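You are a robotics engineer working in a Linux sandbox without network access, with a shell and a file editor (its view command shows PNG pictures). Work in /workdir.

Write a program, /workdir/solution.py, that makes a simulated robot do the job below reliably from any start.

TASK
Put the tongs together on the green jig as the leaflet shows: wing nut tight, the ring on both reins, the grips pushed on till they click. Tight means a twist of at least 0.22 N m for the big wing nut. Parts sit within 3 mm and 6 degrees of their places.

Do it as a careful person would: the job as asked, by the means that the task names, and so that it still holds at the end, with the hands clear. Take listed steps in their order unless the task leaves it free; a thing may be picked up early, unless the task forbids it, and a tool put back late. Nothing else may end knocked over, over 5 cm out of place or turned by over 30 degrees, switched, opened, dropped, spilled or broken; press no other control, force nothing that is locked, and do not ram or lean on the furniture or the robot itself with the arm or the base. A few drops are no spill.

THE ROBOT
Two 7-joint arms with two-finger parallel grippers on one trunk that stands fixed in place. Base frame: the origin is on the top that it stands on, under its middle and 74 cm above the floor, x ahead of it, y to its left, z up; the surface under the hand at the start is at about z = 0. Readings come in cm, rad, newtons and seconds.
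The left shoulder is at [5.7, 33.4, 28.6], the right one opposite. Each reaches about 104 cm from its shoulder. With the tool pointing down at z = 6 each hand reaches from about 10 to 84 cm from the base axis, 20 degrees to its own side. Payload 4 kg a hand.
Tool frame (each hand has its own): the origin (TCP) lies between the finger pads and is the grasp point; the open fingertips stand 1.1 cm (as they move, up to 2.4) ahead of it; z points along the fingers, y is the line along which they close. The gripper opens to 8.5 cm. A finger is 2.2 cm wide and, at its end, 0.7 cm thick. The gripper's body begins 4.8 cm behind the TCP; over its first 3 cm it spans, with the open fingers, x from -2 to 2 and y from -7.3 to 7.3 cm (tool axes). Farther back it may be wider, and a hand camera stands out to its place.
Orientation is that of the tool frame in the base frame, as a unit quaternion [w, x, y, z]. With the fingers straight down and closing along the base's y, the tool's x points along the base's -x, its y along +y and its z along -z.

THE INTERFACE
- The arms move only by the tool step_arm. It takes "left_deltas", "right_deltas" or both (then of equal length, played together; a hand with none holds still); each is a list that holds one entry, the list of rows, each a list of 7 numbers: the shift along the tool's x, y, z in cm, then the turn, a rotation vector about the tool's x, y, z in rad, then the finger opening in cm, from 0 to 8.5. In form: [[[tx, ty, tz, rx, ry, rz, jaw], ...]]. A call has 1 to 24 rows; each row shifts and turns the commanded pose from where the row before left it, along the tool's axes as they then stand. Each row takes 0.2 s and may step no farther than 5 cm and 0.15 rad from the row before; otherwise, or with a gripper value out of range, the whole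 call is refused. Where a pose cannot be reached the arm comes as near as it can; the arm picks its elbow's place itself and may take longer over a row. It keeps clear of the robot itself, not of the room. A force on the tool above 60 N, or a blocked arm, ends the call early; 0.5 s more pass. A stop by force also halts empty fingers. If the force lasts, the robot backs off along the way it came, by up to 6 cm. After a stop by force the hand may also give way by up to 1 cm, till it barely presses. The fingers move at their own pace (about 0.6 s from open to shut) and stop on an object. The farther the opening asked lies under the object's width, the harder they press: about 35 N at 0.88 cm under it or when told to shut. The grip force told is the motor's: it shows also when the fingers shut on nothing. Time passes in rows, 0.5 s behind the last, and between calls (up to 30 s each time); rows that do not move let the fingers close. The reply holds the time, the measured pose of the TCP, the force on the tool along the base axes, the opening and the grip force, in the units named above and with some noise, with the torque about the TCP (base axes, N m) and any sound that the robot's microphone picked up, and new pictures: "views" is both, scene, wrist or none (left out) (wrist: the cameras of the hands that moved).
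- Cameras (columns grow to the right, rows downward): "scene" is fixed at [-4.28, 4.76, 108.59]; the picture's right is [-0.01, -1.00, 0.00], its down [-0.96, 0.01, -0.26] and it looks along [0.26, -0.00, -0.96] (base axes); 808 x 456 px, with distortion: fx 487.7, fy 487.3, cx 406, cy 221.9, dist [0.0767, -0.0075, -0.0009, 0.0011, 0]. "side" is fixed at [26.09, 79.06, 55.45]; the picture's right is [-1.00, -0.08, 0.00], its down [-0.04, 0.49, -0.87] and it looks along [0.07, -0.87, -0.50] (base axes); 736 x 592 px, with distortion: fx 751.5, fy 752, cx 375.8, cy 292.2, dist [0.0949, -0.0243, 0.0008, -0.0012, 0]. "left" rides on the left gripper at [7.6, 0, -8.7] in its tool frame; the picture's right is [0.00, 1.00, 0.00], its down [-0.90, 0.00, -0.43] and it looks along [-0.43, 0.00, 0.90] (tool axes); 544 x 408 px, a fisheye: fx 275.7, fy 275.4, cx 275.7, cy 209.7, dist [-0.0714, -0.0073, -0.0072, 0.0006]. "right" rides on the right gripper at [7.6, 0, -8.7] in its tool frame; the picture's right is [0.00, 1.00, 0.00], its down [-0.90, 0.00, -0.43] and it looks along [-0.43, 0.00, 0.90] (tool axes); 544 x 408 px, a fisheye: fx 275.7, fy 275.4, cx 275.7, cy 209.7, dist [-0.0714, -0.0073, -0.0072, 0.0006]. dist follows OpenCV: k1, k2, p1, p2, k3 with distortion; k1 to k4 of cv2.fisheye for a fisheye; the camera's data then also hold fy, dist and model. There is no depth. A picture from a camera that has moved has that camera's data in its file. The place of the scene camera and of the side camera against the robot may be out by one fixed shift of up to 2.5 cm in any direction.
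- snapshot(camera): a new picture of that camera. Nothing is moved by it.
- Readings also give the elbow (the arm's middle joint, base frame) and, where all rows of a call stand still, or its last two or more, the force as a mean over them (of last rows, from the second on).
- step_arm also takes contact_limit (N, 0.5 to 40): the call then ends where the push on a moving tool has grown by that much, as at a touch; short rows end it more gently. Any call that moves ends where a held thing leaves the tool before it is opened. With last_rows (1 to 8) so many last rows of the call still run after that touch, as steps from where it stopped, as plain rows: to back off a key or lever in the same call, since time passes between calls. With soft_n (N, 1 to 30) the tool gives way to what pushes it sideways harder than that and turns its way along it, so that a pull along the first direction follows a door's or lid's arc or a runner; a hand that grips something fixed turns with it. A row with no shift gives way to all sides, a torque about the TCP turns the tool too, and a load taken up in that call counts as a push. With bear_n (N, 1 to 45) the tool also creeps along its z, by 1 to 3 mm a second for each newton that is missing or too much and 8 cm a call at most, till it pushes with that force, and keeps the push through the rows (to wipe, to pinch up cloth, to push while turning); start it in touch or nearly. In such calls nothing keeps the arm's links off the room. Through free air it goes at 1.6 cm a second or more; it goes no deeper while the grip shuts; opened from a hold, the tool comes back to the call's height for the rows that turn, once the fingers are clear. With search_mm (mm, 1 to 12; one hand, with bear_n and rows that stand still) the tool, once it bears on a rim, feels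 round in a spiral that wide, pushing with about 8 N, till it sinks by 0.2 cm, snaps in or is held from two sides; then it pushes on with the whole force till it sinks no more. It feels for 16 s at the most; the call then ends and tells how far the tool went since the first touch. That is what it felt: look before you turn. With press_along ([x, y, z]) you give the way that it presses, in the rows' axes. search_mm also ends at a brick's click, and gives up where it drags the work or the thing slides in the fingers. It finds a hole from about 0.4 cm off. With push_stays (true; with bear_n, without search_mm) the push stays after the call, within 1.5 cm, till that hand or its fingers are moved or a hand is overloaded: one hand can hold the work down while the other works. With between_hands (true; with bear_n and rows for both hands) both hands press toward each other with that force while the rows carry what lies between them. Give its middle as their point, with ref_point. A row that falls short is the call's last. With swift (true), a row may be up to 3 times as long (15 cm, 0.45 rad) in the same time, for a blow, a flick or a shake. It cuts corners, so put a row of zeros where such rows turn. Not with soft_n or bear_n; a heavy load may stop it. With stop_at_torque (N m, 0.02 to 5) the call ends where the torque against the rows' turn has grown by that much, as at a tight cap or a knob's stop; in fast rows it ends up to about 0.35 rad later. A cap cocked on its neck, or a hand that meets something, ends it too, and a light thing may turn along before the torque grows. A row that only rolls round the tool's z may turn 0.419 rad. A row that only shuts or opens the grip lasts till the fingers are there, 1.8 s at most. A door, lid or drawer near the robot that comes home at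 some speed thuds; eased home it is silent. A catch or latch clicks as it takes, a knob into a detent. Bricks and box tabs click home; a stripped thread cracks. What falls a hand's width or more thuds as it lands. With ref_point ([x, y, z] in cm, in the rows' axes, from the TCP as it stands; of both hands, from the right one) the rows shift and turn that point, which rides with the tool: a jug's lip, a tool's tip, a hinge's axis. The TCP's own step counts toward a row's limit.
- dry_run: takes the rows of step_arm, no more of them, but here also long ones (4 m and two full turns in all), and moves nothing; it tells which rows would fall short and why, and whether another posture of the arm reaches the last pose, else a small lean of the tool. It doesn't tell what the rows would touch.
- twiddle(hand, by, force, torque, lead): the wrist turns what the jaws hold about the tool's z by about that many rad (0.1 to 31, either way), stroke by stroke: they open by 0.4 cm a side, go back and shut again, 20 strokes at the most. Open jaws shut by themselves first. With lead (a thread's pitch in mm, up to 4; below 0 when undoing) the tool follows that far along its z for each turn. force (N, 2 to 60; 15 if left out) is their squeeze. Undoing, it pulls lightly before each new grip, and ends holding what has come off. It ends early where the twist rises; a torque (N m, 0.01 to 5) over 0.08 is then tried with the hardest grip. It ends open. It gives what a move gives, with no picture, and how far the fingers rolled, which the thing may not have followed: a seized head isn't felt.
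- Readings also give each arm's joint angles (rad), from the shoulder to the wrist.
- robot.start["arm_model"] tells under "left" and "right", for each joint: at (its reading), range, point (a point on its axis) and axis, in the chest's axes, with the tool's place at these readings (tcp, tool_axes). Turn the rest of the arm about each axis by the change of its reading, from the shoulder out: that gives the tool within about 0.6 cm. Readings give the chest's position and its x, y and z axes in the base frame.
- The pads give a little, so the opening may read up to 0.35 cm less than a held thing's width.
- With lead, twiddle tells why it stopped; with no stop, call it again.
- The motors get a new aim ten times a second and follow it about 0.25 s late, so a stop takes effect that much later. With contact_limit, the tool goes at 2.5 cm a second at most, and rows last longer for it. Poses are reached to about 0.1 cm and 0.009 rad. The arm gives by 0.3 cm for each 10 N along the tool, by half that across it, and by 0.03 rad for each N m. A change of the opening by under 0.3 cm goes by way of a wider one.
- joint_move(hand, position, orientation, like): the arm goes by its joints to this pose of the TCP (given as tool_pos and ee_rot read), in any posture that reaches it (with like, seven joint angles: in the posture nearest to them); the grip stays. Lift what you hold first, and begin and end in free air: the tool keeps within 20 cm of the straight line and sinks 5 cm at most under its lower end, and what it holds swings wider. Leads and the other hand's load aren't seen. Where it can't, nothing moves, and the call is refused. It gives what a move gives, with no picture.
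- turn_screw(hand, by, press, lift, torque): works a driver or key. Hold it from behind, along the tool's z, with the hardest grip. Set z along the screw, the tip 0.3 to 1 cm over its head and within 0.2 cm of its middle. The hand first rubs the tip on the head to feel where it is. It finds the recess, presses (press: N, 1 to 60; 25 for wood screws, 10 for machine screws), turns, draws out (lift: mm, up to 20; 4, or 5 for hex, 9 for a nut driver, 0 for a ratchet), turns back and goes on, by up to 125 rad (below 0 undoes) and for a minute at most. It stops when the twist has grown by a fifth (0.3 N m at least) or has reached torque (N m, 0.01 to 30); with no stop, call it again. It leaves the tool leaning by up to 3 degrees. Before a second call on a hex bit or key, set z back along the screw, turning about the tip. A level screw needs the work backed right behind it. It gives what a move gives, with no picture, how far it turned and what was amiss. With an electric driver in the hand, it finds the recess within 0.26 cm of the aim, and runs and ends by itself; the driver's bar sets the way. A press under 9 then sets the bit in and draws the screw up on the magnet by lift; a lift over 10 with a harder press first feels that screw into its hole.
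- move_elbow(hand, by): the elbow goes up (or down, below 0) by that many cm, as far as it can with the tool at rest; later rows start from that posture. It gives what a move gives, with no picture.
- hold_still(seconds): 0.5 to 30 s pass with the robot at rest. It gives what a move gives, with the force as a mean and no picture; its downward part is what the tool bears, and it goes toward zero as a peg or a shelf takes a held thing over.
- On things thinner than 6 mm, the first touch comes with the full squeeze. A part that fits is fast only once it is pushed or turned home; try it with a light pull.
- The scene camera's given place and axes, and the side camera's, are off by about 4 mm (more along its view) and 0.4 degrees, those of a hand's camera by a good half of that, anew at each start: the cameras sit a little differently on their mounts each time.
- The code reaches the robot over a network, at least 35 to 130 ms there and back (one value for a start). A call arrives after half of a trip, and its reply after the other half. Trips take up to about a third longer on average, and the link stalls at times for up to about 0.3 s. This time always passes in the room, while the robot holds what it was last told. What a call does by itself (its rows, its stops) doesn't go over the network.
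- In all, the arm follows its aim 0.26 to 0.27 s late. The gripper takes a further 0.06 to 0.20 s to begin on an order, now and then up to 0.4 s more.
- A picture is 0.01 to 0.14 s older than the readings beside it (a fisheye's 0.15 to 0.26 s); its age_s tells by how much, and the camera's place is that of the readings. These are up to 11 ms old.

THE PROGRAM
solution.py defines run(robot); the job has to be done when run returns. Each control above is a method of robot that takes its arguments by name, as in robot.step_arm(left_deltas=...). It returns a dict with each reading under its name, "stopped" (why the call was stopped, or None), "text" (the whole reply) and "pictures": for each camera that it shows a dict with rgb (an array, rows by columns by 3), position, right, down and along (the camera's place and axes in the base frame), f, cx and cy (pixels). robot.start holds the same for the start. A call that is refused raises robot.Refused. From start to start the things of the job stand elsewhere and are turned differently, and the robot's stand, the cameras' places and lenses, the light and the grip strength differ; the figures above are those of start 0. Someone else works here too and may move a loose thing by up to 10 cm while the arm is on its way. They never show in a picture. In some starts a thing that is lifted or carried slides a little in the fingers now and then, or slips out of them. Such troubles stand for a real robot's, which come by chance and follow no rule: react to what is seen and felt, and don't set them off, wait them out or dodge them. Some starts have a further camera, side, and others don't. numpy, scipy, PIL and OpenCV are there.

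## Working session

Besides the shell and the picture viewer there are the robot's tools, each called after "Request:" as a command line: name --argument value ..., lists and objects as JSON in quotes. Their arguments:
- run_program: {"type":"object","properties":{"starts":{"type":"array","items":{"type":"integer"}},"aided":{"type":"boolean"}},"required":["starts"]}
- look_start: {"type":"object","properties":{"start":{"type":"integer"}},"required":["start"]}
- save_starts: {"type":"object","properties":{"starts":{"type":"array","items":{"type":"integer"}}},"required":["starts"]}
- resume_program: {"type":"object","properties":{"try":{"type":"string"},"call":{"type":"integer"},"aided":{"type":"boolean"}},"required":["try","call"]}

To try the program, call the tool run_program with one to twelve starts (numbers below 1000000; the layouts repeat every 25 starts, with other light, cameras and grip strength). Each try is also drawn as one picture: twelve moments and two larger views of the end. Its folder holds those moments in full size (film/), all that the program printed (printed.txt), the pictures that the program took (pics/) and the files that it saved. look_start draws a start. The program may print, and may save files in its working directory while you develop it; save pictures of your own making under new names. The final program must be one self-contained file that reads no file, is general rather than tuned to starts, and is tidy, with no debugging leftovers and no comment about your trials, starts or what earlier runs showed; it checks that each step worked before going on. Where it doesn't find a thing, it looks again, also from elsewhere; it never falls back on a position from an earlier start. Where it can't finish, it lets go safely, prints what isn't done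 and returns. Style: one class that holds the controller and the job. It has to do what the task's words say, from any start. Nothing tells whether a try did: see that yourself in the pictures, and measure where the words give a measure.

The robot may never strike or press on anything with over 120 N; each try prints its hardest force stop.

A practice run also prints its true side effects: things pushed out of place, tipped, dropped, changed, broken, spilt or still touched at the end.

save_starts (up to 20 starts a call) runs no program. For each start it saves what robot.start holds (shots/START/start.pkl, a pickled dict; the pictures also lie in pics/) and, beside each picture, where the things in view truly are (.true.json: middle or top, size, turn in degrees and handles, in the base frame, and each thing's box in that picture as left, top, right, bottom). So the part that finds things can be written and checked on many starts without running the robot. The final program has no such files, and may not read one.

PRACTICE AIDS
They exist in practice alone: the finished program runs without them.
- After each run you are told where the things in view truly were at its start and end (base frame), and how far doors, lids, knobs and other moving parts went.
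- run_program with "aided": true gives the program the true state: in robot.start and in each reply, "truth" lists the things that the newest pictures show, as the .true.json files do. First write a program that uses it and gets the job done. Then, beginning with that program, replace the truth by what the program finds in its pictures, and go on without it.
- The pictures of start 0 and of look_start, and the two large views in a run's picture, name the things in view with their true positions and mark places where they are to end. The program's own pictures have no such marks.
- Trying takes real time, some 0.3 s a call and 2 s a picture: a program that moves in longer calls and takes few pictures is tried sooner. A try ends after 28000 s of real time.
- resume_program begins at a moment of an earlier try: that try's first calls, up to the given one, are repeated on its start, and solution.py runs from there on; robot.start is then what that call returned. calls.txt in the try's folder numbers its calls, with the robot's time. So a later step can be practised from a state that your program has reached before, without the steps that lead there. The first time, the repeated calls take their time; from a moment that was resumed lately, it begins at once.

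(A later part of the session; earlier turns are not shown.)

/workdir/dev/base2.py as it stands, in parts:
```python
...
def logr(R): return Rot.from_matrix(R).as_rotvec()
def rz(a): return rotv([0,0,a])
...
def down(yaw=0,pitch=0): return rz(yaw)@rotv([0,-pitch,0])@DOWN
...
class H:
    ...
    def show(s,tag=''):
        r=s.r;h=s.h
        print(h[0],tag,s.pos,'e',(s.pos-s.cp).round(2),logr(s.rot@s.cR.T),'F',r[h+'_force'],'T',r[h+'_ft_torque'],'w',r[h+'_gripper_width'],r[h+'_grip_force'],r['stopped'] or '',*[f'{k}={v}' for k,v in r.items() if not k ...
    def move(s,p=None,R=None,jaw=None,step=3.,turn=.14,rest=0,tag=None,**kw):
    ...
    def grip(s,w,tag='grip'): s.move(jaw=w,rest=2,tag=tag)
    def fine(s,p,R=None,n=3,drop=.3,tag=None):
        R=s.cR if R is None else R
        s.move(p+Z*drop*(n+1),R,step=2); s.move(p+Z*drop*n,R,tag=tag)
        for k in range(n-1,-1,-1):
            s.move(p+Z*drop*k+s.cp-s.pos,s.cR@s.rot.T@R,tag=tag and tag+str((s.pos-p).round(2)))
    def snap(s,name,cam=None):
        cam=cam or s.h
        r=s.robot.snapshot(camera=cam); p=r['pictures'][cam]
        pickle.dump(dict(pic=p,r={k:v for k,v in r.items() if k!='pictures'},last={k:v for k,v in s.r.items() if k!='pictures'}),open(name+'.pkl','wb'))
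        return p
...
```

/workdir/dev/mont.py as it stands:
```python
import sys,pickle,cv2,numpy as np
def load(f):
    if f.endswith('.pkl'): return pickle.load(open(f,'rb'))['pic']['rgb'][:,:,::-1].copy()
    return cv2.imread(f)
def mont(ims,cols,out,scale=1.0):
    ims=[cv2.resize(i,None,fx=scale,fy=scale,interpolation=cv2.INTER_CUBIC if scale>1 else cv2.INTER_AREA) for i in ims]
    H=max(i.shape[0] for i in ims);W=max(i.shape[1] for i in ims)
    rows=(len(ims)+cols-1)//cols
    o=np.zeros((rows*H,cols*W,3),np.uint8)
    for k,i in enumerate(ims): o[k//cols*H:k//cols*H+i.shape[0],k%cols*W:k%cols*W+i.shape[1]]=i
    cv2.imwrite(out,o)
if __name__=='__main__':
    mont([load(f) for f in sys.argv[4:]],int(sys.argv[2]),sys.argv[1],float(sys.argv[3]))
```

```bash
cd /workdir; sed 's/ stopped in row.*//' runs/005_start1/printed.txt | cut -c1-170 | head -52; python3 - <<'EOF'
import sys; sys.path.insert(0,'/workdir/dev')
from mont import *
d='/workdir/runs/005_start1/'
ims=[load(d+f'{k}.pkl')[::-1,::-1][40:260,140:400] for k in ('b_pre','b_held','b_over','b_in','t-1_pre','t-1_held','t-1_over','t-1_in')]
mont(ims,4,'/tmp/a.png',1.6)
EOF
```

```text
l touch0 model 2.38 [29.89 11.99  2.38] e [-0.11 -0.01  1.88] [0.002 0.    0.002] F [0.4, 0.5, 0.0] T [-0.01, 0.01, 0.03] w 0.01 35.1
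l touch2.5 model 2.36 [30.06 12.05  2.39] e [0.06 0.05 1.89] [0. 0. 0.] F [0.1, 0.1, -0.2] T [0.0, 0.04, 0.0] w 2.5 0.1
l touch6.5 model 1.75 [30.05 11.87  1.76] e [ 0.05 -0.13  1.26] [ 0.    -0.002  0.   ] F [-0.1, -0.1, 1.9] T [-0.03, 0.02, 0.03] w 6.5 0.1
l b [40.5  16.98  5.54] e [ 0.   -0.02  0.04] [-0.006  0.005  0.001] F [0.6, -0.4, 0.4] T [-0.02, -0.02, -0.02] w 3.01 0.1 
l b[ 0.   -0.02  0.94] [40.48 17.02  5.15] e [-0.02  0.   -0.01] [-0.004  0.008  0.004] F [-0.2, 0.0, 0.0] T [0.03, 0.01, 0.04] w 3.01 0.1 
l b[-0.02  0.02  0.55] [40.48 17.09  4.92] e [-0.04  0.09  0.01] [-0.004  0.001 -0.004] F [-1.4, -0.2, 0.6] T [0.0, 0.04, 0.01] w 3.01 0.1 
l b[-0.02  0.09  0.32] [40.46 16.98  4.6 ] e [-0.08  0.07  0.01] [-0.002  0.004 -0.001] F [0.2, 0.2, 0.4] T [0.01, 0.01, -0.02] w 3.01 0.0 
l grip [40.53 16.97  4.63] e [-0.01  0.06  0.04] [-0.002  0.004 -0.001] F [-0.4, -0.1, -0.6] T [0.01, -0.01, 0.02] w 0.97 44.0 
l p [39.5  -1.01  9.7 ] e [ 0.01 -0.04 -0.  ] [-0.     0.003  0.   ] F [-0.8, -0.3, 0.0] T [0.0, 0.0, -0.01] w 0.97 43.5 
l p[ 0.01 -0.04  0.9 ] [39.54 -0.85  9.43] e [0.06 0.08 0.03] [-0.     0.006  0.   ] F [0.6, -0.8, 1.1] T [0.01, 0.01, 0.01] w 0.97 43.7 
l p[0.05 0.12 0.63] [39.51 -1.02  9.11] e [0.08 0.03 0.04] [-0.003 -0.     0.001] F [0.3, -0.7, -0.6] T [0.0, 0.02, 0.03] w 0.97 44.3 
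l p[ 0.02 -0.05  0.31] [39.5  -0.9   8.73] e [ 0.09  0.1  -0.03] [-0.003  0.006  0.001] F [-0.3, 0.7, -0.6] T [-0.02, 0.0, 0.01] w 0.97 43.7 
l in [39.42 -0.93  8.4 ] e [0.01 0.07 0.84] [-0.004  0.004  0.001] F [-0.2, -0.3, 1.3] T [-0.01, 0.0, -0.02] w 0.97 43.7
l grip [39.47 -0.85  8.42] e [0.05 0.08 0.02] [0. 0. 0.] F [-0.4, 0.3, 0.0] T [-0.03, 0.03, 0.01] w 3.05 0.0 
[{'name': 'pivot bolt', 'centre': [39.5, -1.0, 5.5], 'size': [1.7, 1.7, 4.3], 'yaw': 90.0, 'tilt': 0, 'foot_top_z': [3.4, 7.7]}, {'name': 'grooved tong half', 'centre': [
l t [16.48 -5.72  4.86] e [-0.11  0.2  -0.14] [ 0.001 -0.004 -0.004] F [-0.4, 0.3, -0.9] T [-0.01, -0.02, -0.01] w 2.55 0.0 
l t[-0.11  0.2   0.76] [16.71 -5.95  4.72] e [ 0.02  0.18 -0.12] [ 0.003 -0.003 -0.003] F [0.9, 1.2, -0.1] T [0.0, 0.02, 0.0] w 2.55 0.0 
l t[ 0.12 -0.03  0.62] [16.45 -5.93  4.37] e [-0.12  0.17 -0.15] [ 0.007 -0.001 -0.004] F [-0.4, 0.3, -0.7] T [0.0, -0.01, 0.02] w 2.55 0.1 
l t[-0.14 -0.01  0.27] [16.66 -5.88  4.11] e [-0.04  0.22 -0.14] [-0.     0.003 -0.005] F [-0.2, -0.5, -0.1] T [-0.01, 0.05, 0.01] w 2.55 0.0 
l grip [16.7  -5.86  4.09] e [-0.    0.24 -0.16] [-0.     0.003 -0.005] F [-0.3, -0.7, 0.8] T [0.17, 0.01, -0.05] w 1.17 43.6 
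l up [16.46 -6.02 13.01] e [-0.24  0.08 -0.24] [ 0.001  0.001 -0.005] F [0.2, 0.1, -1.4] T [-0.03, 0.0, 0.0] w 1.17 43.7 
l p [37.24 -4.91 12.59] e [-0.76  0.26  1.34] [0.004 0.001 0.018] F [0.1, 0.2, -3.9] T [0.02, 0.04, 0.04] w 1.17 44.4 
l p[-0.76  0.26  2.24] [37.33 -4.82 12.53] e [-0.67  0.35  1.58] [0.003 0.002 0.027] F [0.2, -0.4, -3.1] T [0.02, 0.03, 0.0] w 1.17 43.4 
l p[-0.67  0.35  2.18] [37.34 -4.82 12.34] e [-0.66  0.35  1.69] [0.004 0.001 0.027] F [-0.1, 0.2, -3.5] T [0.03, 0.01, -0.01] w 1.17 43.5 
l p[-0.66  0.35  1.99] [37.33 -4.71 12.24] e [-0.67  0.46  1.89] [0.003 0.002 0.027] F [0.8, 0.3, -3.5] T [0.01, 0.01, -0.02] w 1.17 43.8 
l in [37.31 -4.83 10.12] e [-0.02 -0.12  2.18] [ 0.001 -0.002 -0.   ] F [1.2, 0.2, -1.3] T [0.06, -0.03, -0.01] w 1.17 43.6
l grip [37.28 -4.85 10.11] e [-0.03 -0.02 -0.01] [0. 0. 0.] F [0.3, 0.6, -0.3] T [0.0, 0.02, -0.03] w 1.79 0.0 
l w [36.28 17.68 12.56] e [ -0.52 -13.52   7.36] [-0.001 -0.008  0.008] F [-0.2, 0.1, 0.2] T [-0.03, 0.03, -0.03] w 3.99 0.1 
l w[ -0.52 -13.52   8.26] [36.15 19.08 11.83] e [ -0.65 -12.12   6.93] [-0.001 -0.008  0.008] F [0.0, 1.0, 0.5] T [-0.02, -0.02, 0.0] w 3.99 0.1 
l w[ -0.65 -12.12   7.53] [35.99 19.86 11.35] e [ -0.81 -11.34   6.75] [ 0.006 -0.018  0.017] F [0.2, 0.9, 0.4] T [-0.01, 0.0, 0.0] w 3.99 0.0 
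l w[ -0.81 -11.34   7.05] [35.87 20.58 10.96] e [ -0.93 -10.62   6.66] [ 0.006 -0.018  0.017] F [0.2, -0.6, 0.1] T [0.01, -0.02, 0.0] w 3.99 0.0 
l grip [35.87 20.57 10.95] e [ 0.   -0.01 -0.01] [0.002 0.001 0.   ] F [-0.5, -0.4, 0.6] T [-0.01, 0.0, 0.0] w 0.0 35.3 
l up [35.69 20.59 16.92] e [-0.18  0.01 -2.04] [-0.    -0.003  0.008] F [0.3, -0.4, -0.5] T [0.02, 0.0, 0.04] w 0.0 35.5 
l p [39.47 -0.84 10.84] e [-0.02  0.13 -0.06] [ 0.003  0.    -0.005] F [0.4, -0.1, 0.3] T [0.0, -0.02, 0.0] w 0.0 34.8 
l p[-0.02  0.13  0.84] [39.55 -1.   10.59] e [ 0.04  0.1  -0.07] [ 0.006  0.    -0.002] F [0.9, -0.2, -0.2] T [0.0, 0.03, -0.01] w 0.0 35.1 
l p[ 0.06 -0.03  0.59] [39.57 -0.98 10.27] e [ 0.12  0.09 -0.1 ] [0.001 0.001 0.002] F [-0.5, 0.4, -0.3] T [0.0, 0.01, 0.01] w 0.0 35.5 
l p[ 0.08 -0.01  0.27] [39.39 -1.12 10.01] e [ 0.02 -0.06 -0.09] [ 0.004  0.001 -0.003] F [-0.7, -0.2, 2.3] T [0.02, 0.0, 0.02] w 0.0 35.3 
l in [39.43 -1.1  10.01] e [ 0.06 -0.04  3.41] [ 0.004  0.001 -0.003] F [0.5, -0.8, 0.3] T [-0.01, 0.01, -0.01] w 0.0 35.4
l grip [39.43 -1.1  10.  ] e [ 0.    0.   -0.01] [0. 0. 0.] F [0.5, 0.1, 0.1] T [0.0, -0.01, 0.0] w 3.47 0.1 
l t [23.62 -3.59  4.9 ] e [ 0.    0.03 -0.1 ] [-0.004  0.     0.   ] F [-0.2, -0.3, 0.0] T [0.04, 0.0, -0.04] w 2.63 0.2 
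l t[0.   0.03 0.8 ] [23.62 -3.72  4.75] e [ 0.01 -0.08 -0.05] [-0.    -0.     0.001] F [0.4, -0.2, 0.0] T [-0.01, -0.04, 0.01] w 2.63 0.1 
l t[ 0.   -0.1   0.65] [23.53 -3.68  4.37] e [-0.08 -0.14 -0.08] [-0.004  0.     0.001] F [-0.2, 0.0, -0.6] T [0.0, 0.0, -0.02] w 2.63 0.0 
l t[-0.09 -0.06  0.27] [23.68 -3.56  4.11] e [-0.01 -0.09 -0.07] [-0.    -0.     0.002] F [-0.4, 0.0, -0.6] T [0.01, 0.0, 0.03] w 2.63 0.1 
l grip [23.68 -3.59  4.24] e [-0.01 -0.12  0.06] [-0.002  0.001 -0.001] F [0.2, 0.0, 3.1] T [0.01, 0.03, -0.19] w 1.16 43.9 
l up [23.73 -3.25 13.06] e [ 0.04  0.22 -0.12] [-0.003 -0.001 -0.001] F [0.1, 0.7, -1.8] T [0.01, 0.0, -0.03] w 1.16 43.9 
l p [40.77 -5.27 11.  ] e [-0.23 -0.1  -0.25] [-0.002 -0.003  0.002] F [0.9, 0.3, -2.9] T [0.02, -0.04, 0.01] w 1.16 43.8 
l p[-0.23 -0.1   0.65] [41.04 -5.21 11.  ] e [-0.19 -0.15 -0.2 ] [-0.003  0.002 -0.003] F [0.1, 0.2, -2.6] T [-0.01, -0.05, -0.01] w 1.16 43.7 
l p[ 0.04 -0.04  0.65] [41.08 -5.08 10.68] e [-0.11 -0.06 -0.17] [-0.006 -0.001 -0.001] F [0.4, 0.1, -3.0] T [0.02, -0.06, -0.01] w 1.16 43.7 
l p[0.08 0.09 0.33] [41.05 -5.18 10.32] e [-0.06 -0.08 -0.2 ] [-0.008 -0.004  0.   ] F [0.4, -1.0, -2.1] T [-0.03, -0.04, -0.02] w 1.16 43.8 
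l in [41.02 -5.14  6.23] e [-0.09 -0.04  0.01] [-0.002  0.001 -0.001] F [0.4, 0.5, -1.5] T [-0.07, -0.03, -0.02] w 1.16 43.7
l grip [41.1  -5.16  6.24] e [ 0.08 -0.02  0.01] [0. 0. 0.] F [-0.2, -0.2, 0.3] T [-0.04, 0.0, 0.01] w 1.8 0.1 
l w [34.58 23.5   8.65] e [ 0.08 -2.1   3.45] [ 0.005 -0.004  0.009] F [0.3, 0.0, 0.6] T [0.01, 0.0, -0.01] w 3.96 0.0 
```

View /tmp/a.png

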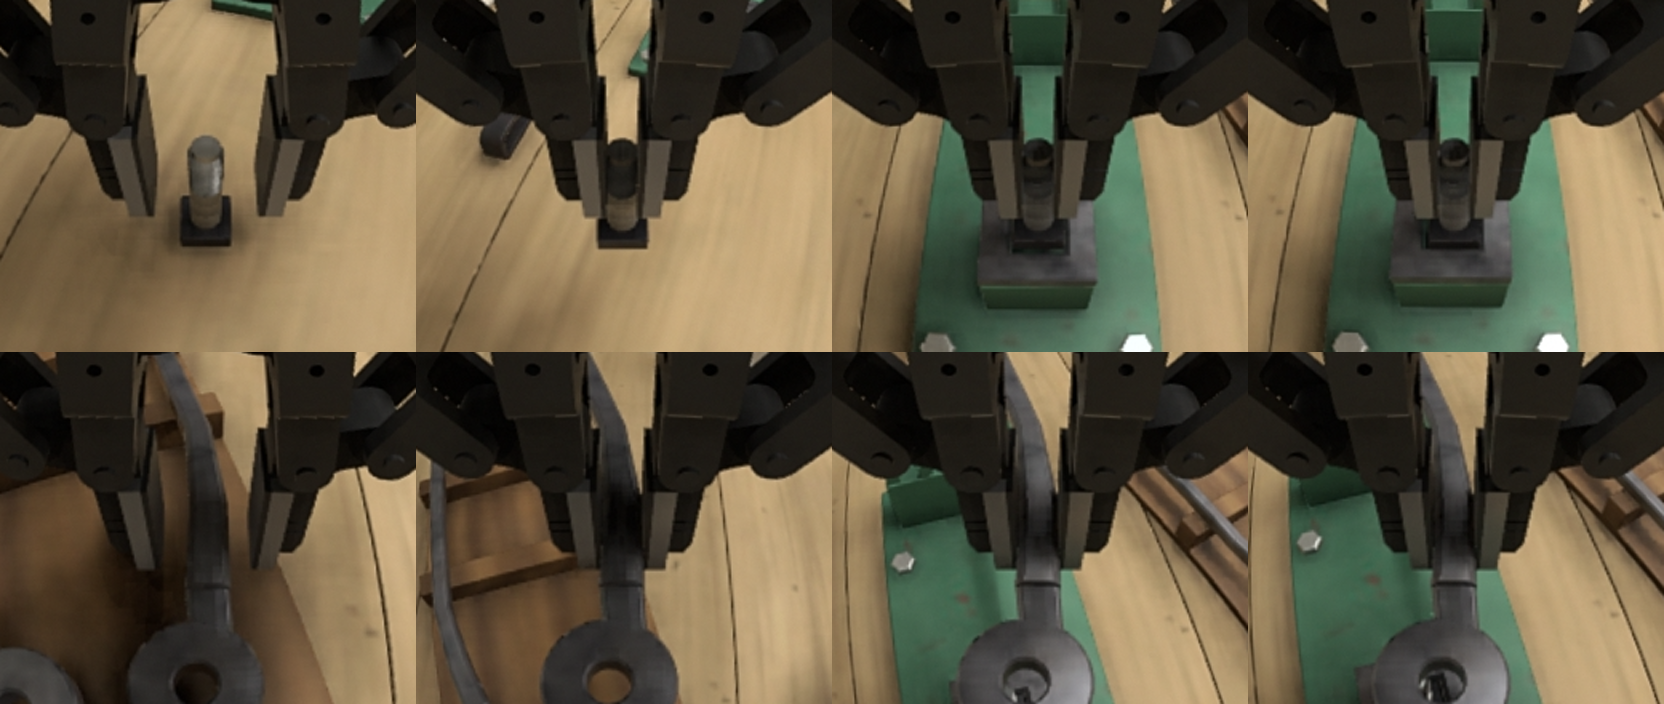

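```bash
cd /workdir/dev; cat > kin.py <<'EOF'
import pickle,numpy as np,cv2
def rv(v): return cv2.Rodrigues(np.asarray(v,float))[0]
def lg(R): return cv2.Rodrigues(R)[0].ravel()
class Kin:
    def __init__(s,start,h):
        m=start['arm_model'][h]; c=np.array(start['chest position'])
        s.at=np.array(m['at']); s.lim=np.array(m['range']); s.pt=np.array(m['point'])+c; s.ax=np.array(m['axis']); s.ax/=np.linalg.norm(s.ax,axis=1)[:,None]
        s.tcp=np.array(m['tcp'])+c; s.R=np.array(m['tool_axes']).T
    def fk(s,q):
        R=np.eye(3);t=np.zeros(3);P=[];A=[]
        for i in range(7):
            P.append(R@s.pt[i]+t);A.append(R@s.ax[i]); Q=rv(s.ax[i]*(q[i]-s.at[i])); t=t+R@(s.pt[i]-Q@s.pt[i]); R=R@Q
        return R@s.tcp+t,R@s.R,np.array(P),np.array(A)
EOF
python3 - <<'EOF'
from kin import *
import glob
np.set_printoptions(precision=3,suppress=True,linewidth=160)
st=pickle.load(open('../shots/1/start.pkl','rb'))
K={h:Kin(st,h) for h in('left','right')}
for n in ['j0','j3','j7','j11','j14','g0','t0','t1','t8','lj0','r0','p0']:
    d=pickle.load(open(f'../runs/004_start1/{n}.pkl','rb'))['last']; h='left' if n[0] in 'lrp' else 'right'
    q=d[h+'_joint angles']; p,R,P,A=K[h].fk(q)
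    print(n,p-d[h+'_tool_pos'],q,'elbow',P[3].round(0),[ (k,v) for k,v in d.items() if 'allow' in k])
for i in range(15):
    st=pickle.load(open(f'../shots/{i}/start.pkl','rb')); print(st['left_joint angles'],st['right_joint angles'],st['left_ee_rot'],st['right_ee_rot'])
EOF
```

```text
j0 [ 0.036 -0.007  0.002] [0.166, 0.86, -0.63, 1.408, 0.19, 1.351, 2.367] elbow [ 37. -28.  56.] [("right joints allow a turn about the tool's z of", [6.283, -1.396])]
j3 [-0.098  0.035  0.012] [1.243, 0.595, 0.106, 2.161, 1.201, 0.442, 0.864] elbow [ 14. -11.  63.] [("right joints allow a turn about the tool's z of", [5.585, -2.269])]
j7 [-0.051 -0.013 -0.022] [0.159, 0.681, -0.846, 1.864, 0.649, 0.899, 0.251] elbow [ 32. -30.  62.] [("right joints allow a turn about the tool's z of", [5.061, -3.316])]
j11 [-0.026 -0.016 -0.002] [0.318, 0.553, -0.599, 1.955, 0.569, 0.735, -1.264] elbow [ 27. -27.  65.] [("right joints allow a turn about the tool's z of", [3.491, -4.887])]
j14 [-0.033  0.039  0.035] [0.606, 0.492, -0.11, 1.925, 0.084, 0.73, -2.342] elbow [ 23. -22.  66.] [("right joints allow a turn about the tool's z of", [1.92, -6.283])]
g0 [ 0.037 -0.026  0.001] [-0.773, 1.258, -1.241, 1.602, 0.897, 1.531, 2.26] elbow [ 34. -62.  42.] [("right joints allow a turn about the tool's z of", [6.283, -1.047])]
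t0 [-0.019  0.034 -0.004] [0.496, 0.307, -0.731, 2.246, 0.464, 0.658, -1.255] elbow [ 17. -28.  69.] [("right joints allow a turn about the tool's z of", [3.316, -5.411])]
t1 [-0.063 -0.014  0.009] [1.578, 0.567, -0.133, 2.381, 1.4, 0.517, -2.717] elbow [  6. -10.  64.] [("right joints allow a turn about the tool's z of", [0.349, -5.76])]
t8 [0.008 0.081 0.027] [-1.679, -0.511, -2.777, 2.138, -0.255, 0.483, 2.531] elbow [  6. -12.  65.] [("right joints allow a turn about the tool's z of", [2.793, -0.698])]
lj0 [-0.012  0.001 -0.034] [0.435, 0.819, -0.829, 1.583, 0.672, 1.045, 1.688] elbow [34. 21. 58.] [("left joints allow a turn about the tool's z of", [1.745, -6.109])]
r0 [-0.002  0.094 -0.004] [-0.002, 1.347, -1.166, 1.004, 0.805, 1.646, 2.25] elbow [47. 34. 38.] [("left joints allow a turn about the tool's z of", [0.873, -6.109])]
p0 [ 0.018  0.038 -0.025] [-0.456, 1.318, -1.403, 1.782, 1.009, 1.646, 2.269] elbow [42. 52. 40.] [("left joints allow a turn about the tool's z of", [0.873, -6.283])]
[-0.602, 0.483, -1.23, 1.367, 0.454, 1.599, 2.567] [0.016, 0.36, -0.628, 1.552, 0.216, 1.302, 2.47] [0.0, 0.0, 1.0, 0.0] [0.0, 0.0, 1.0, 0.0]
[-0.175, 0.328, -0.766, 1.653, 0.237, 1.257, 2.503] [-0.005, 0.372, -0.649, 1.593, 0.234, 1.255, 2.457] [0.0, 0.0, 1.0, 0.0] [0.0, 0.0, 1.0, 0.0]
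[-0.188, 0.38, -0.529, 1.59, 0.201, 1.225, 2.766] [-0.19, 0.319, -0.792, 1.607, 0.234, 1.312, 2.505] [0.0, 0.0, 1.0, 0.0] [0.0, 0.0, 1.0, 0.0]
[-0.061, 0.29, -0.665, 1.433, 0.178, 1.48, 2.543] [-0.583, 0.606, -1.349, 1.438, 0.59, 1.555, 2.41] [0.0, 0.0, 1.0, 0.0] [0.0, 0.001, 1.0, 0.0]
[0.014, 0.438, -0.714, 1.566, 0.297, 1.25, 2.367] [-0.52, 0.377, -1.255, 1.497, 0.358, 1.525, 2.412] [0.0, 0.0, 1.0, 0.0] [0.0, 0.0, 1.0, 0.0]
[0.262, 0.471, 0.874, 1.45, -0.361, 1.388, -2.519] [0.574, 0.258, -0.188, 1.475, 0.049, 1.412, 2.377] [0.0, 0.0, 1.0, 0.0] [0.0, 0.0, 1.0, 0.0]
[2.232, -0.539, 1.358, 1.66, 0.527, 1.6, 2.251] [0.016, 0.394, -0.651, 1.592, 0.248, 1.239, 2.429] [0.001, 0.0, 1.0, 0.0] [0.0, 0.0, 1.0, 0.0]
[0.115, 0.379, -0.524, 1.573, 0.197, 1.243, 2.47] [-0.784, 0.569, -1.459, 1.503, 0.565, 1.567, 2.485] [0.0, 0.0, 1.0, 0.0] [0.0, 0.0, 1.0, 0.0]
[0.197, 0.611, -0.552, 1.073, 0.305, 1.532, 2.466] [0.691, 0.48, 1.192, 1.581, -0.452, 1.389, -2.597] [0.0, 0.0, 1.0, 0.0] [0.001, 0.0, 1.0, 0.0]
[0.01, 0.18, -0.403, 1.585, 0.072, 1.391, 2.721] [-0.033, 0.347, -0.702, 1.466, 0.225, 1.41, 2.466] [0.0, 0.0, 1.0, 0.0] [0.0, 0.0, 1.0, 0.0]
[0.675, 0.487, 1.169, 1.532, -0.452, 1.421, -2.621] [0.14, 0.421, -0.552, 1.543, 0.229, 1.243, 2.416] [0.0, 0.0, 1.0, 0.0] [0.0, 0.0, 1.0, 0.0]
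[-0.476, 0.45, -1.045, 1.375, 0.387, 1.532, 2.604] [0.316, 0.401, -0.374, 1.36, 0.145, 1.405, 2.456] [0.0, 0.0, 1.0, 0.0] [0.0, 0.0, 1.0, 0.001]
[-0.305, 0.384, -0.693, 1.536, 0.25, 1.312, 2.726] [0.0, 0.349, -0.648, 1.522, 0.213, 1.342, 2.475] [0.0, 0.0, 1.0, 0.0] [0.0, 0.0, 1.0, 0.0]
[0.22, 0.445, -0.503, 1.487, 0.22, 1.265, 2.395] [-0.44, 0.691, -1.129, 1.415, 0.623, 1.419, 2.452] [0.0, 0.001, 1.0, 0.0] [0.001, 0.001, 1.0, 0.0]
[0.25, 0.382, -0.426, 1.395, 0.157, 1.398, 2.468] [-0.642, 0.524, -1.307, 1.415, 0.504, 1.574, 2.517] [0.0, 0.0, 1.0, 0.0] [0.001, 0.0, 1.0, 0.0]
```

```bash
cd /workdir; cat > dev/kin2.py <<'EOF'
def rv(v): return cv2.Rodrigues(np.asarray(v,float))[0]
class Kin:
    def __init__(s,start,h):
        m=start['arm_model'][h]; c=np.array(start['chest position']); s.side=1 if h=='left' else -1
        s.at=np.array(m['at']); s.lim=np.array(m['range']); s.pt=np.array(m['point'])+c; s.ax=np.array(m['axis']); s.ax/=np.linalg.norm(s.ax,axis=1)[:,None]
        s.tcp=np.array(m['tcp'])+c; s.R=np.array(m['tool_axes']).T; s.sh=np.array([*s.pt[0,:2],s.pt[1,2]])
    def fk(s,q):
        R=np.eye(3);t=np.zeros(3);P=[];A=[]
        for i in range(7):
            P.append(R@s.pt[i]+t);A.append(R@s.ax[i]); Q=rv(s.ax[i]*(q[i]-s.at[i])); t=t+R@(s.pt[i]-Q@s.pt[i]); R=R@Q
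        return R@s.tcp+t,R@s.R,np.array(P),np.array(A)
    def ik(s,p,R,swing):
        w=p-30.95*R[:,2]-s.sh; u=w/np.linalg.norm(w); n=np.cross(Z,u); n=rv(u*-swing*s.side)@(n/np.linalg.norm(n))
        q=np.array([-s.side*np.arctan2(w[1],w[0]),.7,0,1.7,0,.8,0])
        for it in range(40):
            t,Q,P,A=s.fk(q)
            if it==0: q[6]=logr(Q.T@R)[2]*np.sign(A[6]@Q[:,2]); continue
            e=np.r_[(p-t)/30,logr(R@Q.T),(s.sh-P[3])@n/30]
            if np.abs(e).max()<1e-3: return (q+np.pi)%(2*np.pi)-np.pi
            J=np.vstack([np.cross(A,t-P).T/30,A.T,np.cross(A,P[3]-P)@n/30*(np.arange(7)<3)])
            d=J.T@np.linalg.solve(J@J.T+1e-3*np.eye(7),e); q=q+d*min(1,.5/np.abs(d).max())
    def best(s,p,R):
        out=[]
        for sw in (.25,0,.5,-.25,.75):
            q=s.ik(p,R,sw)
            if q is not None:
                m=np.minimum(q-s.lim[:,0],s.lim[:,1]-q); out.append((abs(sw-.25)+5*np.maximum(0,[.4,.2,.4,.05,.4,.25,.4]-m).sum(),q))
        return min(out,key=lambda o:o[0])[1]
def travel(s,p,R):
    if not hasattr(s,'kin'): s.kin=Kin(s.robot.start0,s.h)
    p=np.array(p,float); q=s.kin.best(p,R); t0=s.r['time']; q0=np.array(s.r[s.h+'_joint angles'])
    path=np.array([s.kin.fk(q0+(q-q0)*t)[0] for t in np.linspace(0,1,9)])
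    s.r=s.robot.joint_move(hand=s.h,position=p.tolist(),orientation=np.roll(Rot.from_matrix(R).as_quat(),1).tolist(),like=q.tolist())
    s.cp,s.cR=p,R; s.show('jm'); print('    want',q.round(2),'got',np.round(s.r[s.h+'_joint angles'],2),'dq',np.abs(q-q0).max().round(2),'t',s.r['time'],'zmin',path[:,2].min().round(1))
H.travel=travel
EOF
sed -i "s/r\['stopped'\] or '',\*\[f'{k}={v}' for k,v in r.items() if not k.startswith(('left','right','chest'))/(r['stopped'] or '')[:75],*[f'{k}={v}' for k,v in r.items() if not k.startswith(('left','right','chest','stopped'))/" dev/base2.py
cat dev/base2.py dev/kin2.py > solution.py; cat >> solution.py <<'EOF'
def run(robot):
    robot.start0=robot.start
    L=H(robot,'left'); R=H(robot,'right')
    J=np.array([39.49,-.97,0]); JY=-89.85*D; JR=rz(JY)
    R.travel([35,-35,25],down(JY))
    E=[]
    for k in range(16):
        R.move(R.cp-Z*.1); E.append(R.pos-R.cp)
    print(np.round(E,2).T); E=[]
    for k in range(16):
        R.move(R.cp+np.array([.03,0,0])*(1 if k<8 else -1)); E.append(R.pos-R.cp)
    print(np.round(E,2).T)
    L.travel([40.5,17,12],down(108*D)); L.move(jaw=3)
    L.fine(np.array([40.5,17,4.6]))
    L.grip(0); L.move(L.cp+8*Z)
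    L.travel(J+Z*13,down(JY+np.pi)); L.fine(J+Z*(4.6+4.2),down(JY+np.pi))
    L.move(L.cp-Z*1.2,step=.1,contact_limit=4,tag='in')
    L.grip(3); L.move(L.cp+5*Z,rest=2)
    T=np.array([18.79,-.78,0]); TR=rz(-1.2535)
    for sgn in (-1,1):
        L.travel([35,30,18],down(90*D))
        g=np.array([4.2,sgn*1.5,0]); a=sgn*16*D
        P=T+TR@([0,sgn*2.2,0]+g)
        R.travel(P+Z*12,down(-1.2535+a)); R.move(jaw=2.6)
        gz=2.6-.9+2.4
        R.fine(P+Z*gz); R.snap(f't{sgn}_pre'); R.grip(0); R.move(R.cp+11*Z,rest=2,tag='up'); R.snap(f't{sgn}_held')
        R.travel(J+JR@g+Z*14,down(JY+a)); R.fine(J+JR@g+Z*(gz+2.25+4),down(JY+a),tag='p'); R.snap(f't{sgn}_over')
        R.move(R.cp-Z*4.3,step=.2,contact_limit=5,tag='in'); R.snap(f't{sgn}_in')
        R.grip(1.8); R.move(R.cp+7*Z,rest=2); R.snap(f't{sgn}_done'); R.snap(f't{sgn}_side','side')
        R.travel([35,-30,18],down(JY))
        W=np.array([36.8,31.2,0]) if sgn<0 else np.array([34.5,25.6,0])
        L.travel(W+Z*12,down(68*D)); L.move(jaw=4)
        L.fine(W+Z*(2.2-.25+2.35)); L.snap(f'w{sgn}_pre'); L.grip(0); L.move(L.cp+9*Z,rest=2,tag='up'); L.snap(f'w{sgn}_held')
        L.travel(J+Z*13,down(JY+np.pi)); L.fine(J+Z*(7.7+.3+2.1),tag='p'); L.snap(f'w{sgn}_over')
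        L.move(L.cp-Z*3.5,step=.2,contact_limit=3,tag='in'); L.snap(f'w{sgn}_in')
        L.grip(3.5); L.move(L.cp+7*Z,rest=2); L.snap(f'w{sgn}_done'); L.snap(f'w{sgn}_side','side')
    L.travel([35,30,18],down(90*D))
EOF
```

```text
(no output)
```

Request:
run_program --starts '[1]' --aided true

```text
start 1: the program ran to its end; ended at 176 s after 152 calls; force stops 0; side effects: none; picture: runs/006_start1/film.png
truly, at the start (base frame, cm): pivot bolt middle [40.5, 17.0, 2.2], turned 108.0 degrees; grooved tong half middle [18.6, -9.3, 2.6], turned -119.0 degrees; brass washer middle [36.8, 31.2, 2.3], turned -112.0 degrees; grooved tong half middle [23.9, -7.6, 2.6], turned 124.0 degrees; steel washer middle [34.5, 25.6, 2.3], turned -112.0 degrees; rein ring middle [49.2, 9.3, 1.0], turned -179.0 degrees; big wing nut middle [36.5, -20.7, 1.1], turned 66.0 degrees; wooden grip middle [27.4, -47.6, 1.1], turned -78.0 degrees; wooden grip middle [39.6, -38.2, 1.1], turned -103.0 degrees; leaflet middle [67.2, -13.1, 13.3], turned -93.0 degrees; peg board middle [35.6, 28.4, 1.4], turned -112.0 degrees; tong rest middle [20.8, -6.9, 1.1], turned -72.0 degrees
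truly, at the end (base frame, cm): pivot bolt middle [39.5, -1.0, 5.5], turned 90.0 degrees; grooved tong half middle [38.9, -9.2, 5.1], turned -92.0 degrees; grooved tong half middle [40.1, -9.2, 5.1], turned 86.0 degrees; steel washer middle [39.5, -1.0, 6.2], turned -90.0 degrees; rein ring middle [49.2, 9.3, 1.0], turned -179.0 degrees; big wing nut middle [36.5, -20.7, 1.1], turned 66.0 degrees; wooden grip middle [27.4, -47.6, 1.1], turned -78.0 degrees; wooden grip middle [39.6, -38.2, 1.1], turned -103.0 degrees; peg board middle [35.6, 28.4, 1.4], turned -112.0 degrees; tong rest middle [20.8, -6.9, 1.1], turned -72.0 degrees; leaflet middle [67.2, -13.1, 13.3], turned -93.0 degrees
2 10.21] e [-0.   -0.04 -0.18] [0.002 0.003 0.003] F [0.4, -0.8, -2.6] T [-0.02, -0.02, -0.01] w 1.16 43.7 
r in [41.03 -5.28  6.57] e [-0.01 -0.1   0.48] [-0.     0.     0.003] F [-0.2, 0.9, -2.4] T [-0.08, -0.02, 0.01] w 1.16 43.8 stopped in row 22 (right hand): the force on the tool changed by as much as
r grip [41.03 -5.28  6.57] e [0. 0. 0.] [0. 0. 0.] F [-0.1, 0.1, 1.0] T [-0.01, 0.0, -0.02] w 1.76 0.1 
r jm [ 34.98 -29.96  18.  ] e [-0.02  0.04  0.  ] [-0.     0.003  0.   ] F [0.0, -0.5, 0.3] T [0.04, -0.01, 0.0] w 1.76 0.0 
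    want [-0.68  0.25 -0.92  2.15  0.27  0.85  1.17] got [-0.65  0.24 -0.88  2.15  0.25  0.86  1.19] dq 1.07 t 149.9 zmin 13.7
l jm [34.53 25.58 11.99] e [ 0.03 -0.02 -0.01] [ 0.002  0.001 -0.   ] F [-0.1, -0.2, -0.3] T [-0.03, 0.01, 0.0] w 3.5 0.1 
    want [-0.26  0.36 -0.64  2.24  0.36  0.64  1.31] got [-0.26  0.36 -0.65  2.24  0.37  0.64  1.31] dq 0.4 t 151.7 zmin 12.0
l grip [34.5  25.6   4.29] e [-0.02  0.    0.12] [0.003 0.002 0.001] F [0.1, 0.1, -0.6] T [0.05, 0.01, -0.02] w 2.29 44.0 
l up [34.58 25.56 13.11] e [ 0.06 -0.04 -0.06] [0.003 0.002 0.001] F [-0.3, 0.1, -0.6] T [0.0, -0.01, 0.01] w 2.29 44.0 
l jm [39.42 -1.   12.93] e [-0.07 -0.03 -0.07] [-0.     0.003 -0.004] F [-0.4, 0.6, -1.4] T [0.02, 0.01, -0.01] w 2.29 44.4 
    want [ 0.55  0.62 -0.38  1.65  0.28  0.92  0.54] got [ 0.54  0.63 -0.4   1.66  0.29  0.92  0.53] dq 0.85 t 163.5 zmin 13.0
l p [39.51 -0.98 11.12] e [ 0.02 -0.01  0.12] [ 0.     0.    -0.005] F [0.4, 0.9, -1.0] T [0.02, -0.02, 0.02] w 2.29 44.2 
l p[ 0.02 -0.01  1.02] [39.49 -0.96 10.66] e [0.02 0.   0.08] [ 0.     0.    -0.002] F [-1.0, -0.2, 0.2] T [0.01, 0.01, 0.0] w 2.29 43.2 
l p[0.   0.01 0.56] [39.4  -0.94 10.4 ] e [-0.07  0.03  0.08] [-0.001  0.001  0.001] F [0.1, 0.1, -0.2] T [0.01, 0.0, -0.03] w 2.29 44.0 
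l p[-0.09  0.03  0.3 ] [39.5  -1.06 10.06] e [-0.06 -0.06  0.04] [-0.001  0.001  0.004] F [0.3, -0.1, -0.1] T [-0.01, 0.0, -0.01] w 2.29 44.3 
l in [39.52 -1.03  9.68] e [-0.04 -0.03  3.16] [-0.001  0.001  0.004] F [0.1, 0.9, 0.8] T [0.01, -0.03, 0.01] w 2.29 44.2 stopped in row 4 (left hand): the force on the tool changed by as much as w
l grip [39.52 -1.03  9.68] e [0. 0. 0.] [0. 0. 0.] F [-0.2, 0.7, -0.8] T [0.02, -0.01, -0.01] w 3.48 0.0 
l jm [35.   30.03 18.04] e [0.   0.03 0.04] [-0.    -0.003 -0.001] F [0.0, 0.1, 0.0] T [-0.02, 0.01, 0.0] w 3.48 0.0 
    want [-0.68  0.25 -0.92  2.15  0.27  0.85  1.17] got [-0.65  0.24 -0.87  2.15  0.24  0.85  1.2 ] dq 1.2 t 175.7 zmin 16.7
```

```bash
cd /workdir; sed 's/ stopped in row.*/ STOP/' runs/006_start1/printed.txt | grep -v want | cut -c1-150 | head -40; grep joint_move -B1 runs/006_start1/calls.txt | head -12 | tr '\n' ';'; python3 - <<'EOF'
import sys; sys.path.insert(0,'/workdir/dev')
from mont import *
d='/workdir/runs/006_start1/'
ims=[load(d+f'{k}.pkl')[::-1,::-1][100:320,140:400] for k in ('t-1_over','t-1_in','w-1_pre','w-1_held','w-1_over','w-1_in','w-1_done','t1_over','t1_in','w1_over','w1_in','w1_done')]
mont(ims,4,'/tmp/a.png',1.6)
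EOF
```

```text
r jm [ 35.02 -35.02  24.98] e [ 0.02 -0.02 -0.02] [ 0.    -0.003  0.   ] F [-0.1, 0.0, -0.1] T [0.02, 0.0, -0.01] w 8.5 0.0 
[[-0.04 -0.04  0.05  0.06  0.03  0.04  0.04  0.06  0.08  0.07  0.06  0.08  0.07  0.06  0.07  0.06]
 [ 0.11  0.11  0.07  0.1   0.06 -0.02 -0.02 -0.02 -0.03 -0.02 -0.02 -0.01 -0.01  0.02  0.04  0.02]
 [-0.01  0.09  0.08  0.08  0.05  0.04  0.15  0.12  0.07  0.05  0.05 -0.04  0.02 -0.02 -0.06 -0.04]]
[[ 0.04  0.01 -0.02  0.05  0.02 -0.01  0.05  0.02  0.05  0.08  0.02  0.05 -0.02  0.    0.01  0.03]
 [ 0.02  0.02  0.02  0.03  0.03  0.03  0.01  0.01  0.01  0.01  0.02  0.02  0.02  0.03  0.02  0.02]
 [-0.04 -0.04 -0.04 -0.06 -0.06 -0.06 -0.03 -0.04 -0.03 -0.03 -0.06 -0.06 -0.05  0.04 -0.04 -0.06]]
l jm [40.53 16.94 11.97] e [ 0.03 -0.06 -0.03] [ 0.002  0.003 -0.003] F [0.3, 0.3, -0.6] T [0.0, -0.01, 0.02] w 8.5 0.1 
l grip [40.51 17.03  4.63] e [-0.04  0.05  0.02] [0.001 0.002 0.005] F [0.9, -0.2, 0.1] T [0.0, 0.0, -0.03] w 0.95 43.7 
l jm [39.49 -0.98 13.  ] e [ 0.   -0.01  0.  ] [ 0.001 -0.001  0.003] F [-0.4, -0.8, -0.8] T [0.02, 0.0, -0.01] w 0.95 43.7 
l in [39.5  -0.95  8.38] e [ 0.05 -0.03  0.77] [ 0.001 -0.004 -0.002] F [0.1, -0.9, 0.4] T [0.02, -0.05, 0.02] w 0.95 43.6 STOP
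l grip [39.41 -0.96  8.39] e [-0.09 -0.01  0.01] [0. 0. 0.] F [0.0, 1.3, -0.1] T [-0.02, 0.0, -0.01] w 3.04 0.0 
l jm [35.   30.01 18.05] e [0.   0.01 0.05] [-0.003 -0.003 -0.003] F [0.5, 0.6, 0.3] T [-0.02, -0.02, 0.0] w 3.04 0.1 
r jm [16.55 -5.92 12.  ] e [-0.04  0.    0.  ] [ 0.001 -0.001  0.002] F [-0.8, 0.5, 0.0] T [-0.03, 0.02, -0.03] w 8.5 0.0 
r grip [16.6  -5.82  4.04] e [ 0.03 -0.03  0.01] [0.003 0.    0.001] F [0.2, 1.0, -0.5] T [0.07, 0.04, 0.0] w 1.15 44.3 
r up [16.52 -5.7  15.01] e [-0.05  0.09 -0.02] [0.001 0.001 0.001] F [0.1, 0.7, -2.8] T [-0.01, -0.02, -0.01] w 1.15 43.3 
r jm [38.04 -5.21 13.96] e [ 0.04 -0.04 -0.04] [0.003 0.002 0.   ] F [-0.7, 0.7, -3.5] T [-0.02, 0.04, 0.01] w 1.15 43.8 
r p [38.08 -5.02 11.19] e [ 0.08  0.15 -0.06] [0.003 0.002 0.   ] F [-0.1, -0.2, -2.6] T [0.0, 0.0, 0.01] w 1.15 44.0 
r p[0.08 0.15 0.84] [38.   -5.15 10.99] e [ 0.08  0.18 -0.02] [-0.003 -0.002  0.   ] F [0.1, 0.5, -2.5] T [0.01, -0.03, -0.03] w 1.15 44.1 
r p[-0.    0.02  0.64] [37.94 -5.22 10.69] e [0.02 0.13 0.02] [0.    0.003 0.   ] F [-0.3, 0.0, -2.6] T [-0.01, 0.03, 0.01] w 1.15 44.0 
r p[-0.06 -0.05  0.34] [38.04 -5.21 10.3 ] e [ 0.06  0.1  -0.03] [ 0.001 -0.002 -0.001] F [-0.5, 0.5, -2.6] T [0.04, 0.04, -0.02] w 1.15 44.0 
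r in [37.92 -5.29  6.5 ] e [-0.06  0.02  0.47] [ 0.001 -0.002  0.   ] F [0.8, 1.1, -2.8] T [-0.02, 0.0, 0.06] w 1.15 43.5 STOP
r grip [37.92 -5.38  6.51] e [ 0.   -0.09  0.01] [0. 0. 0.] F [-0.2, -0.2, 0.6] T [-0.03, -0.04, 0.0] w 1.8 0.1 
r jm [ 35.   -29.98  17.97] e [ 0.    0.02 -0.03] [-0.003  0.003  0.   ] F [-0.1, 0.0, 0.9] T [-0.02, -0.01, -0.02] w 1.8 0.1 
l jm [36.77 31.24 12.  ] e [-0.03  0.04  0.  ] [-0.006  0.001  0.001] F [-0.2, 0.2, -0.4] T [-0.02, -0.02, -0.02] w 3.04 0.1 
l grip [36.89 31.1   4.4 ] e [-0.02 -0.06 -0.  ] [ 0.003 -0.001 -0.001] F [0.0, 0.2, 0.2] T [0.01, -0.02, 0.04] w 2.57 43.8 
l up [36.83 31.05 13.46] e [-0.08 -0.11  0.06] [ 0.003 -0.001 -0.001] F [-0.9, 1.2, -0.5] T [-0.03, 0.02, -0.01] w 2.57 43.5 
l jm [39.44 -0.96 12.94] e [-0.05  0.01 -0.06] [ 0.     0.    -0.005] F [-0.3, 0.4, 0.1] T [0.01, 0.0, 0.0] w 2.57 43.7 
l p [39.46 -0.91 10.94] e [-0.03  0.06 -0.06] [ 0.    -0.003 -0.005] F [-0.1, -0.2, -0.4] T [0.02, 0.02, 0.01] w 2.57 43.8 
l p[-0.03  0.06  0.84] [39.54 -0.95 10.62] e [ 0.02  0.08 -0.14] [ 0.    -0.003 -0.001] F [0.3, 0.7, -0.2] T [-0.02, 0.0, 0.01] w 2.57 43.3 
l p[0.05 0.02 0.52] [39.44 -1.04 10.42] e [-0.03  0.01 -0.12] [ 0.    -0.006  0.003] F [-0.1, 0.1, 0.4] T [0.0, -0.02, 0.0] w 2.57 44.2 
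l p[-0.05 -0.07  0.32] [39.44 -1.03 10.1 ] e [-0.08 -0.05 -0.12] [ 0.     0.003 -0.001] F [-0.3, 0.4, -0.3] T [0.02, 0.02, 0.02] w 2.57 44.1 
l in [39.46 -1.    8.13] e [-0.06 -0.02  1.41] [ 0.001  0.001 -0.001] F [-0.6, 0.6, 0.1] T [-0.01, -0.03, 0.01] w 2.57 43.8 STOP
l grip [39.49 -0.91  8.13] e [0.03 0.09 0.  ] [0. 0. 0.] F [-1.0, -1.1, 0.4] T [0.01, 0.02, -0.02] w 3.5 0.0 
l jm [34.96 29.98 18.01] e [-0.04 -0.02  0.01] [0.    0.003 0.003] F [-0.3, 0.4, -1.0] T [-0.01, -0.01, 0.0] w 3.5 0.1 
r jm [23.59 -3.6  11.98] e [-0.03  0.02 -0.02] [-0.004  0.    -0.004] F [-0.1, 1.0, -0.1] T [0.02, 0.01, -0.01] w 1.8 0.1 
r grip [23.6  -3.68  4.12] e [-0.02 -0.1   0.04] [-0.001  0.003 -0.001] F [-1.2, 0.2, -0.4] T [-0.06, 0.01, -0.04] w 1.16 43.7 
r up [23.54 -3.66 15.05] e [-0.08 -0.08 -0.03] [ 0.    -0.     0.001] F [0.4, -0.1, -2.0] T [-0.02, -0.04, -0.02] w 1.16 44.0 
r jm [41.04 -5.21 13.96] e [ 0.04 -0.04 -0.04] [0.001 0.004 0.002] F [-0.2, 0.7, -3.6] T [0.01, -0.03, 0.02] w 1.16 44.2 
r p [40.93 -5.18 11.21] e [-0.07 -0.01 -0.04] [0.001 0.004 0.005] F [0.4, 0.0, -3.1] T [0.01, -0.03, 0.0] w 1.16 43.6 
1 3.9 s joint_move;--;33 28.7 s step_arm;34 35.3 s joint_move;--;42 43.9 s step_arm;43 45.8 s joint_move;--;51 54.9 s step_arm;52 58.7 s joint_move;53 64.2 s joint_move;--;
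```

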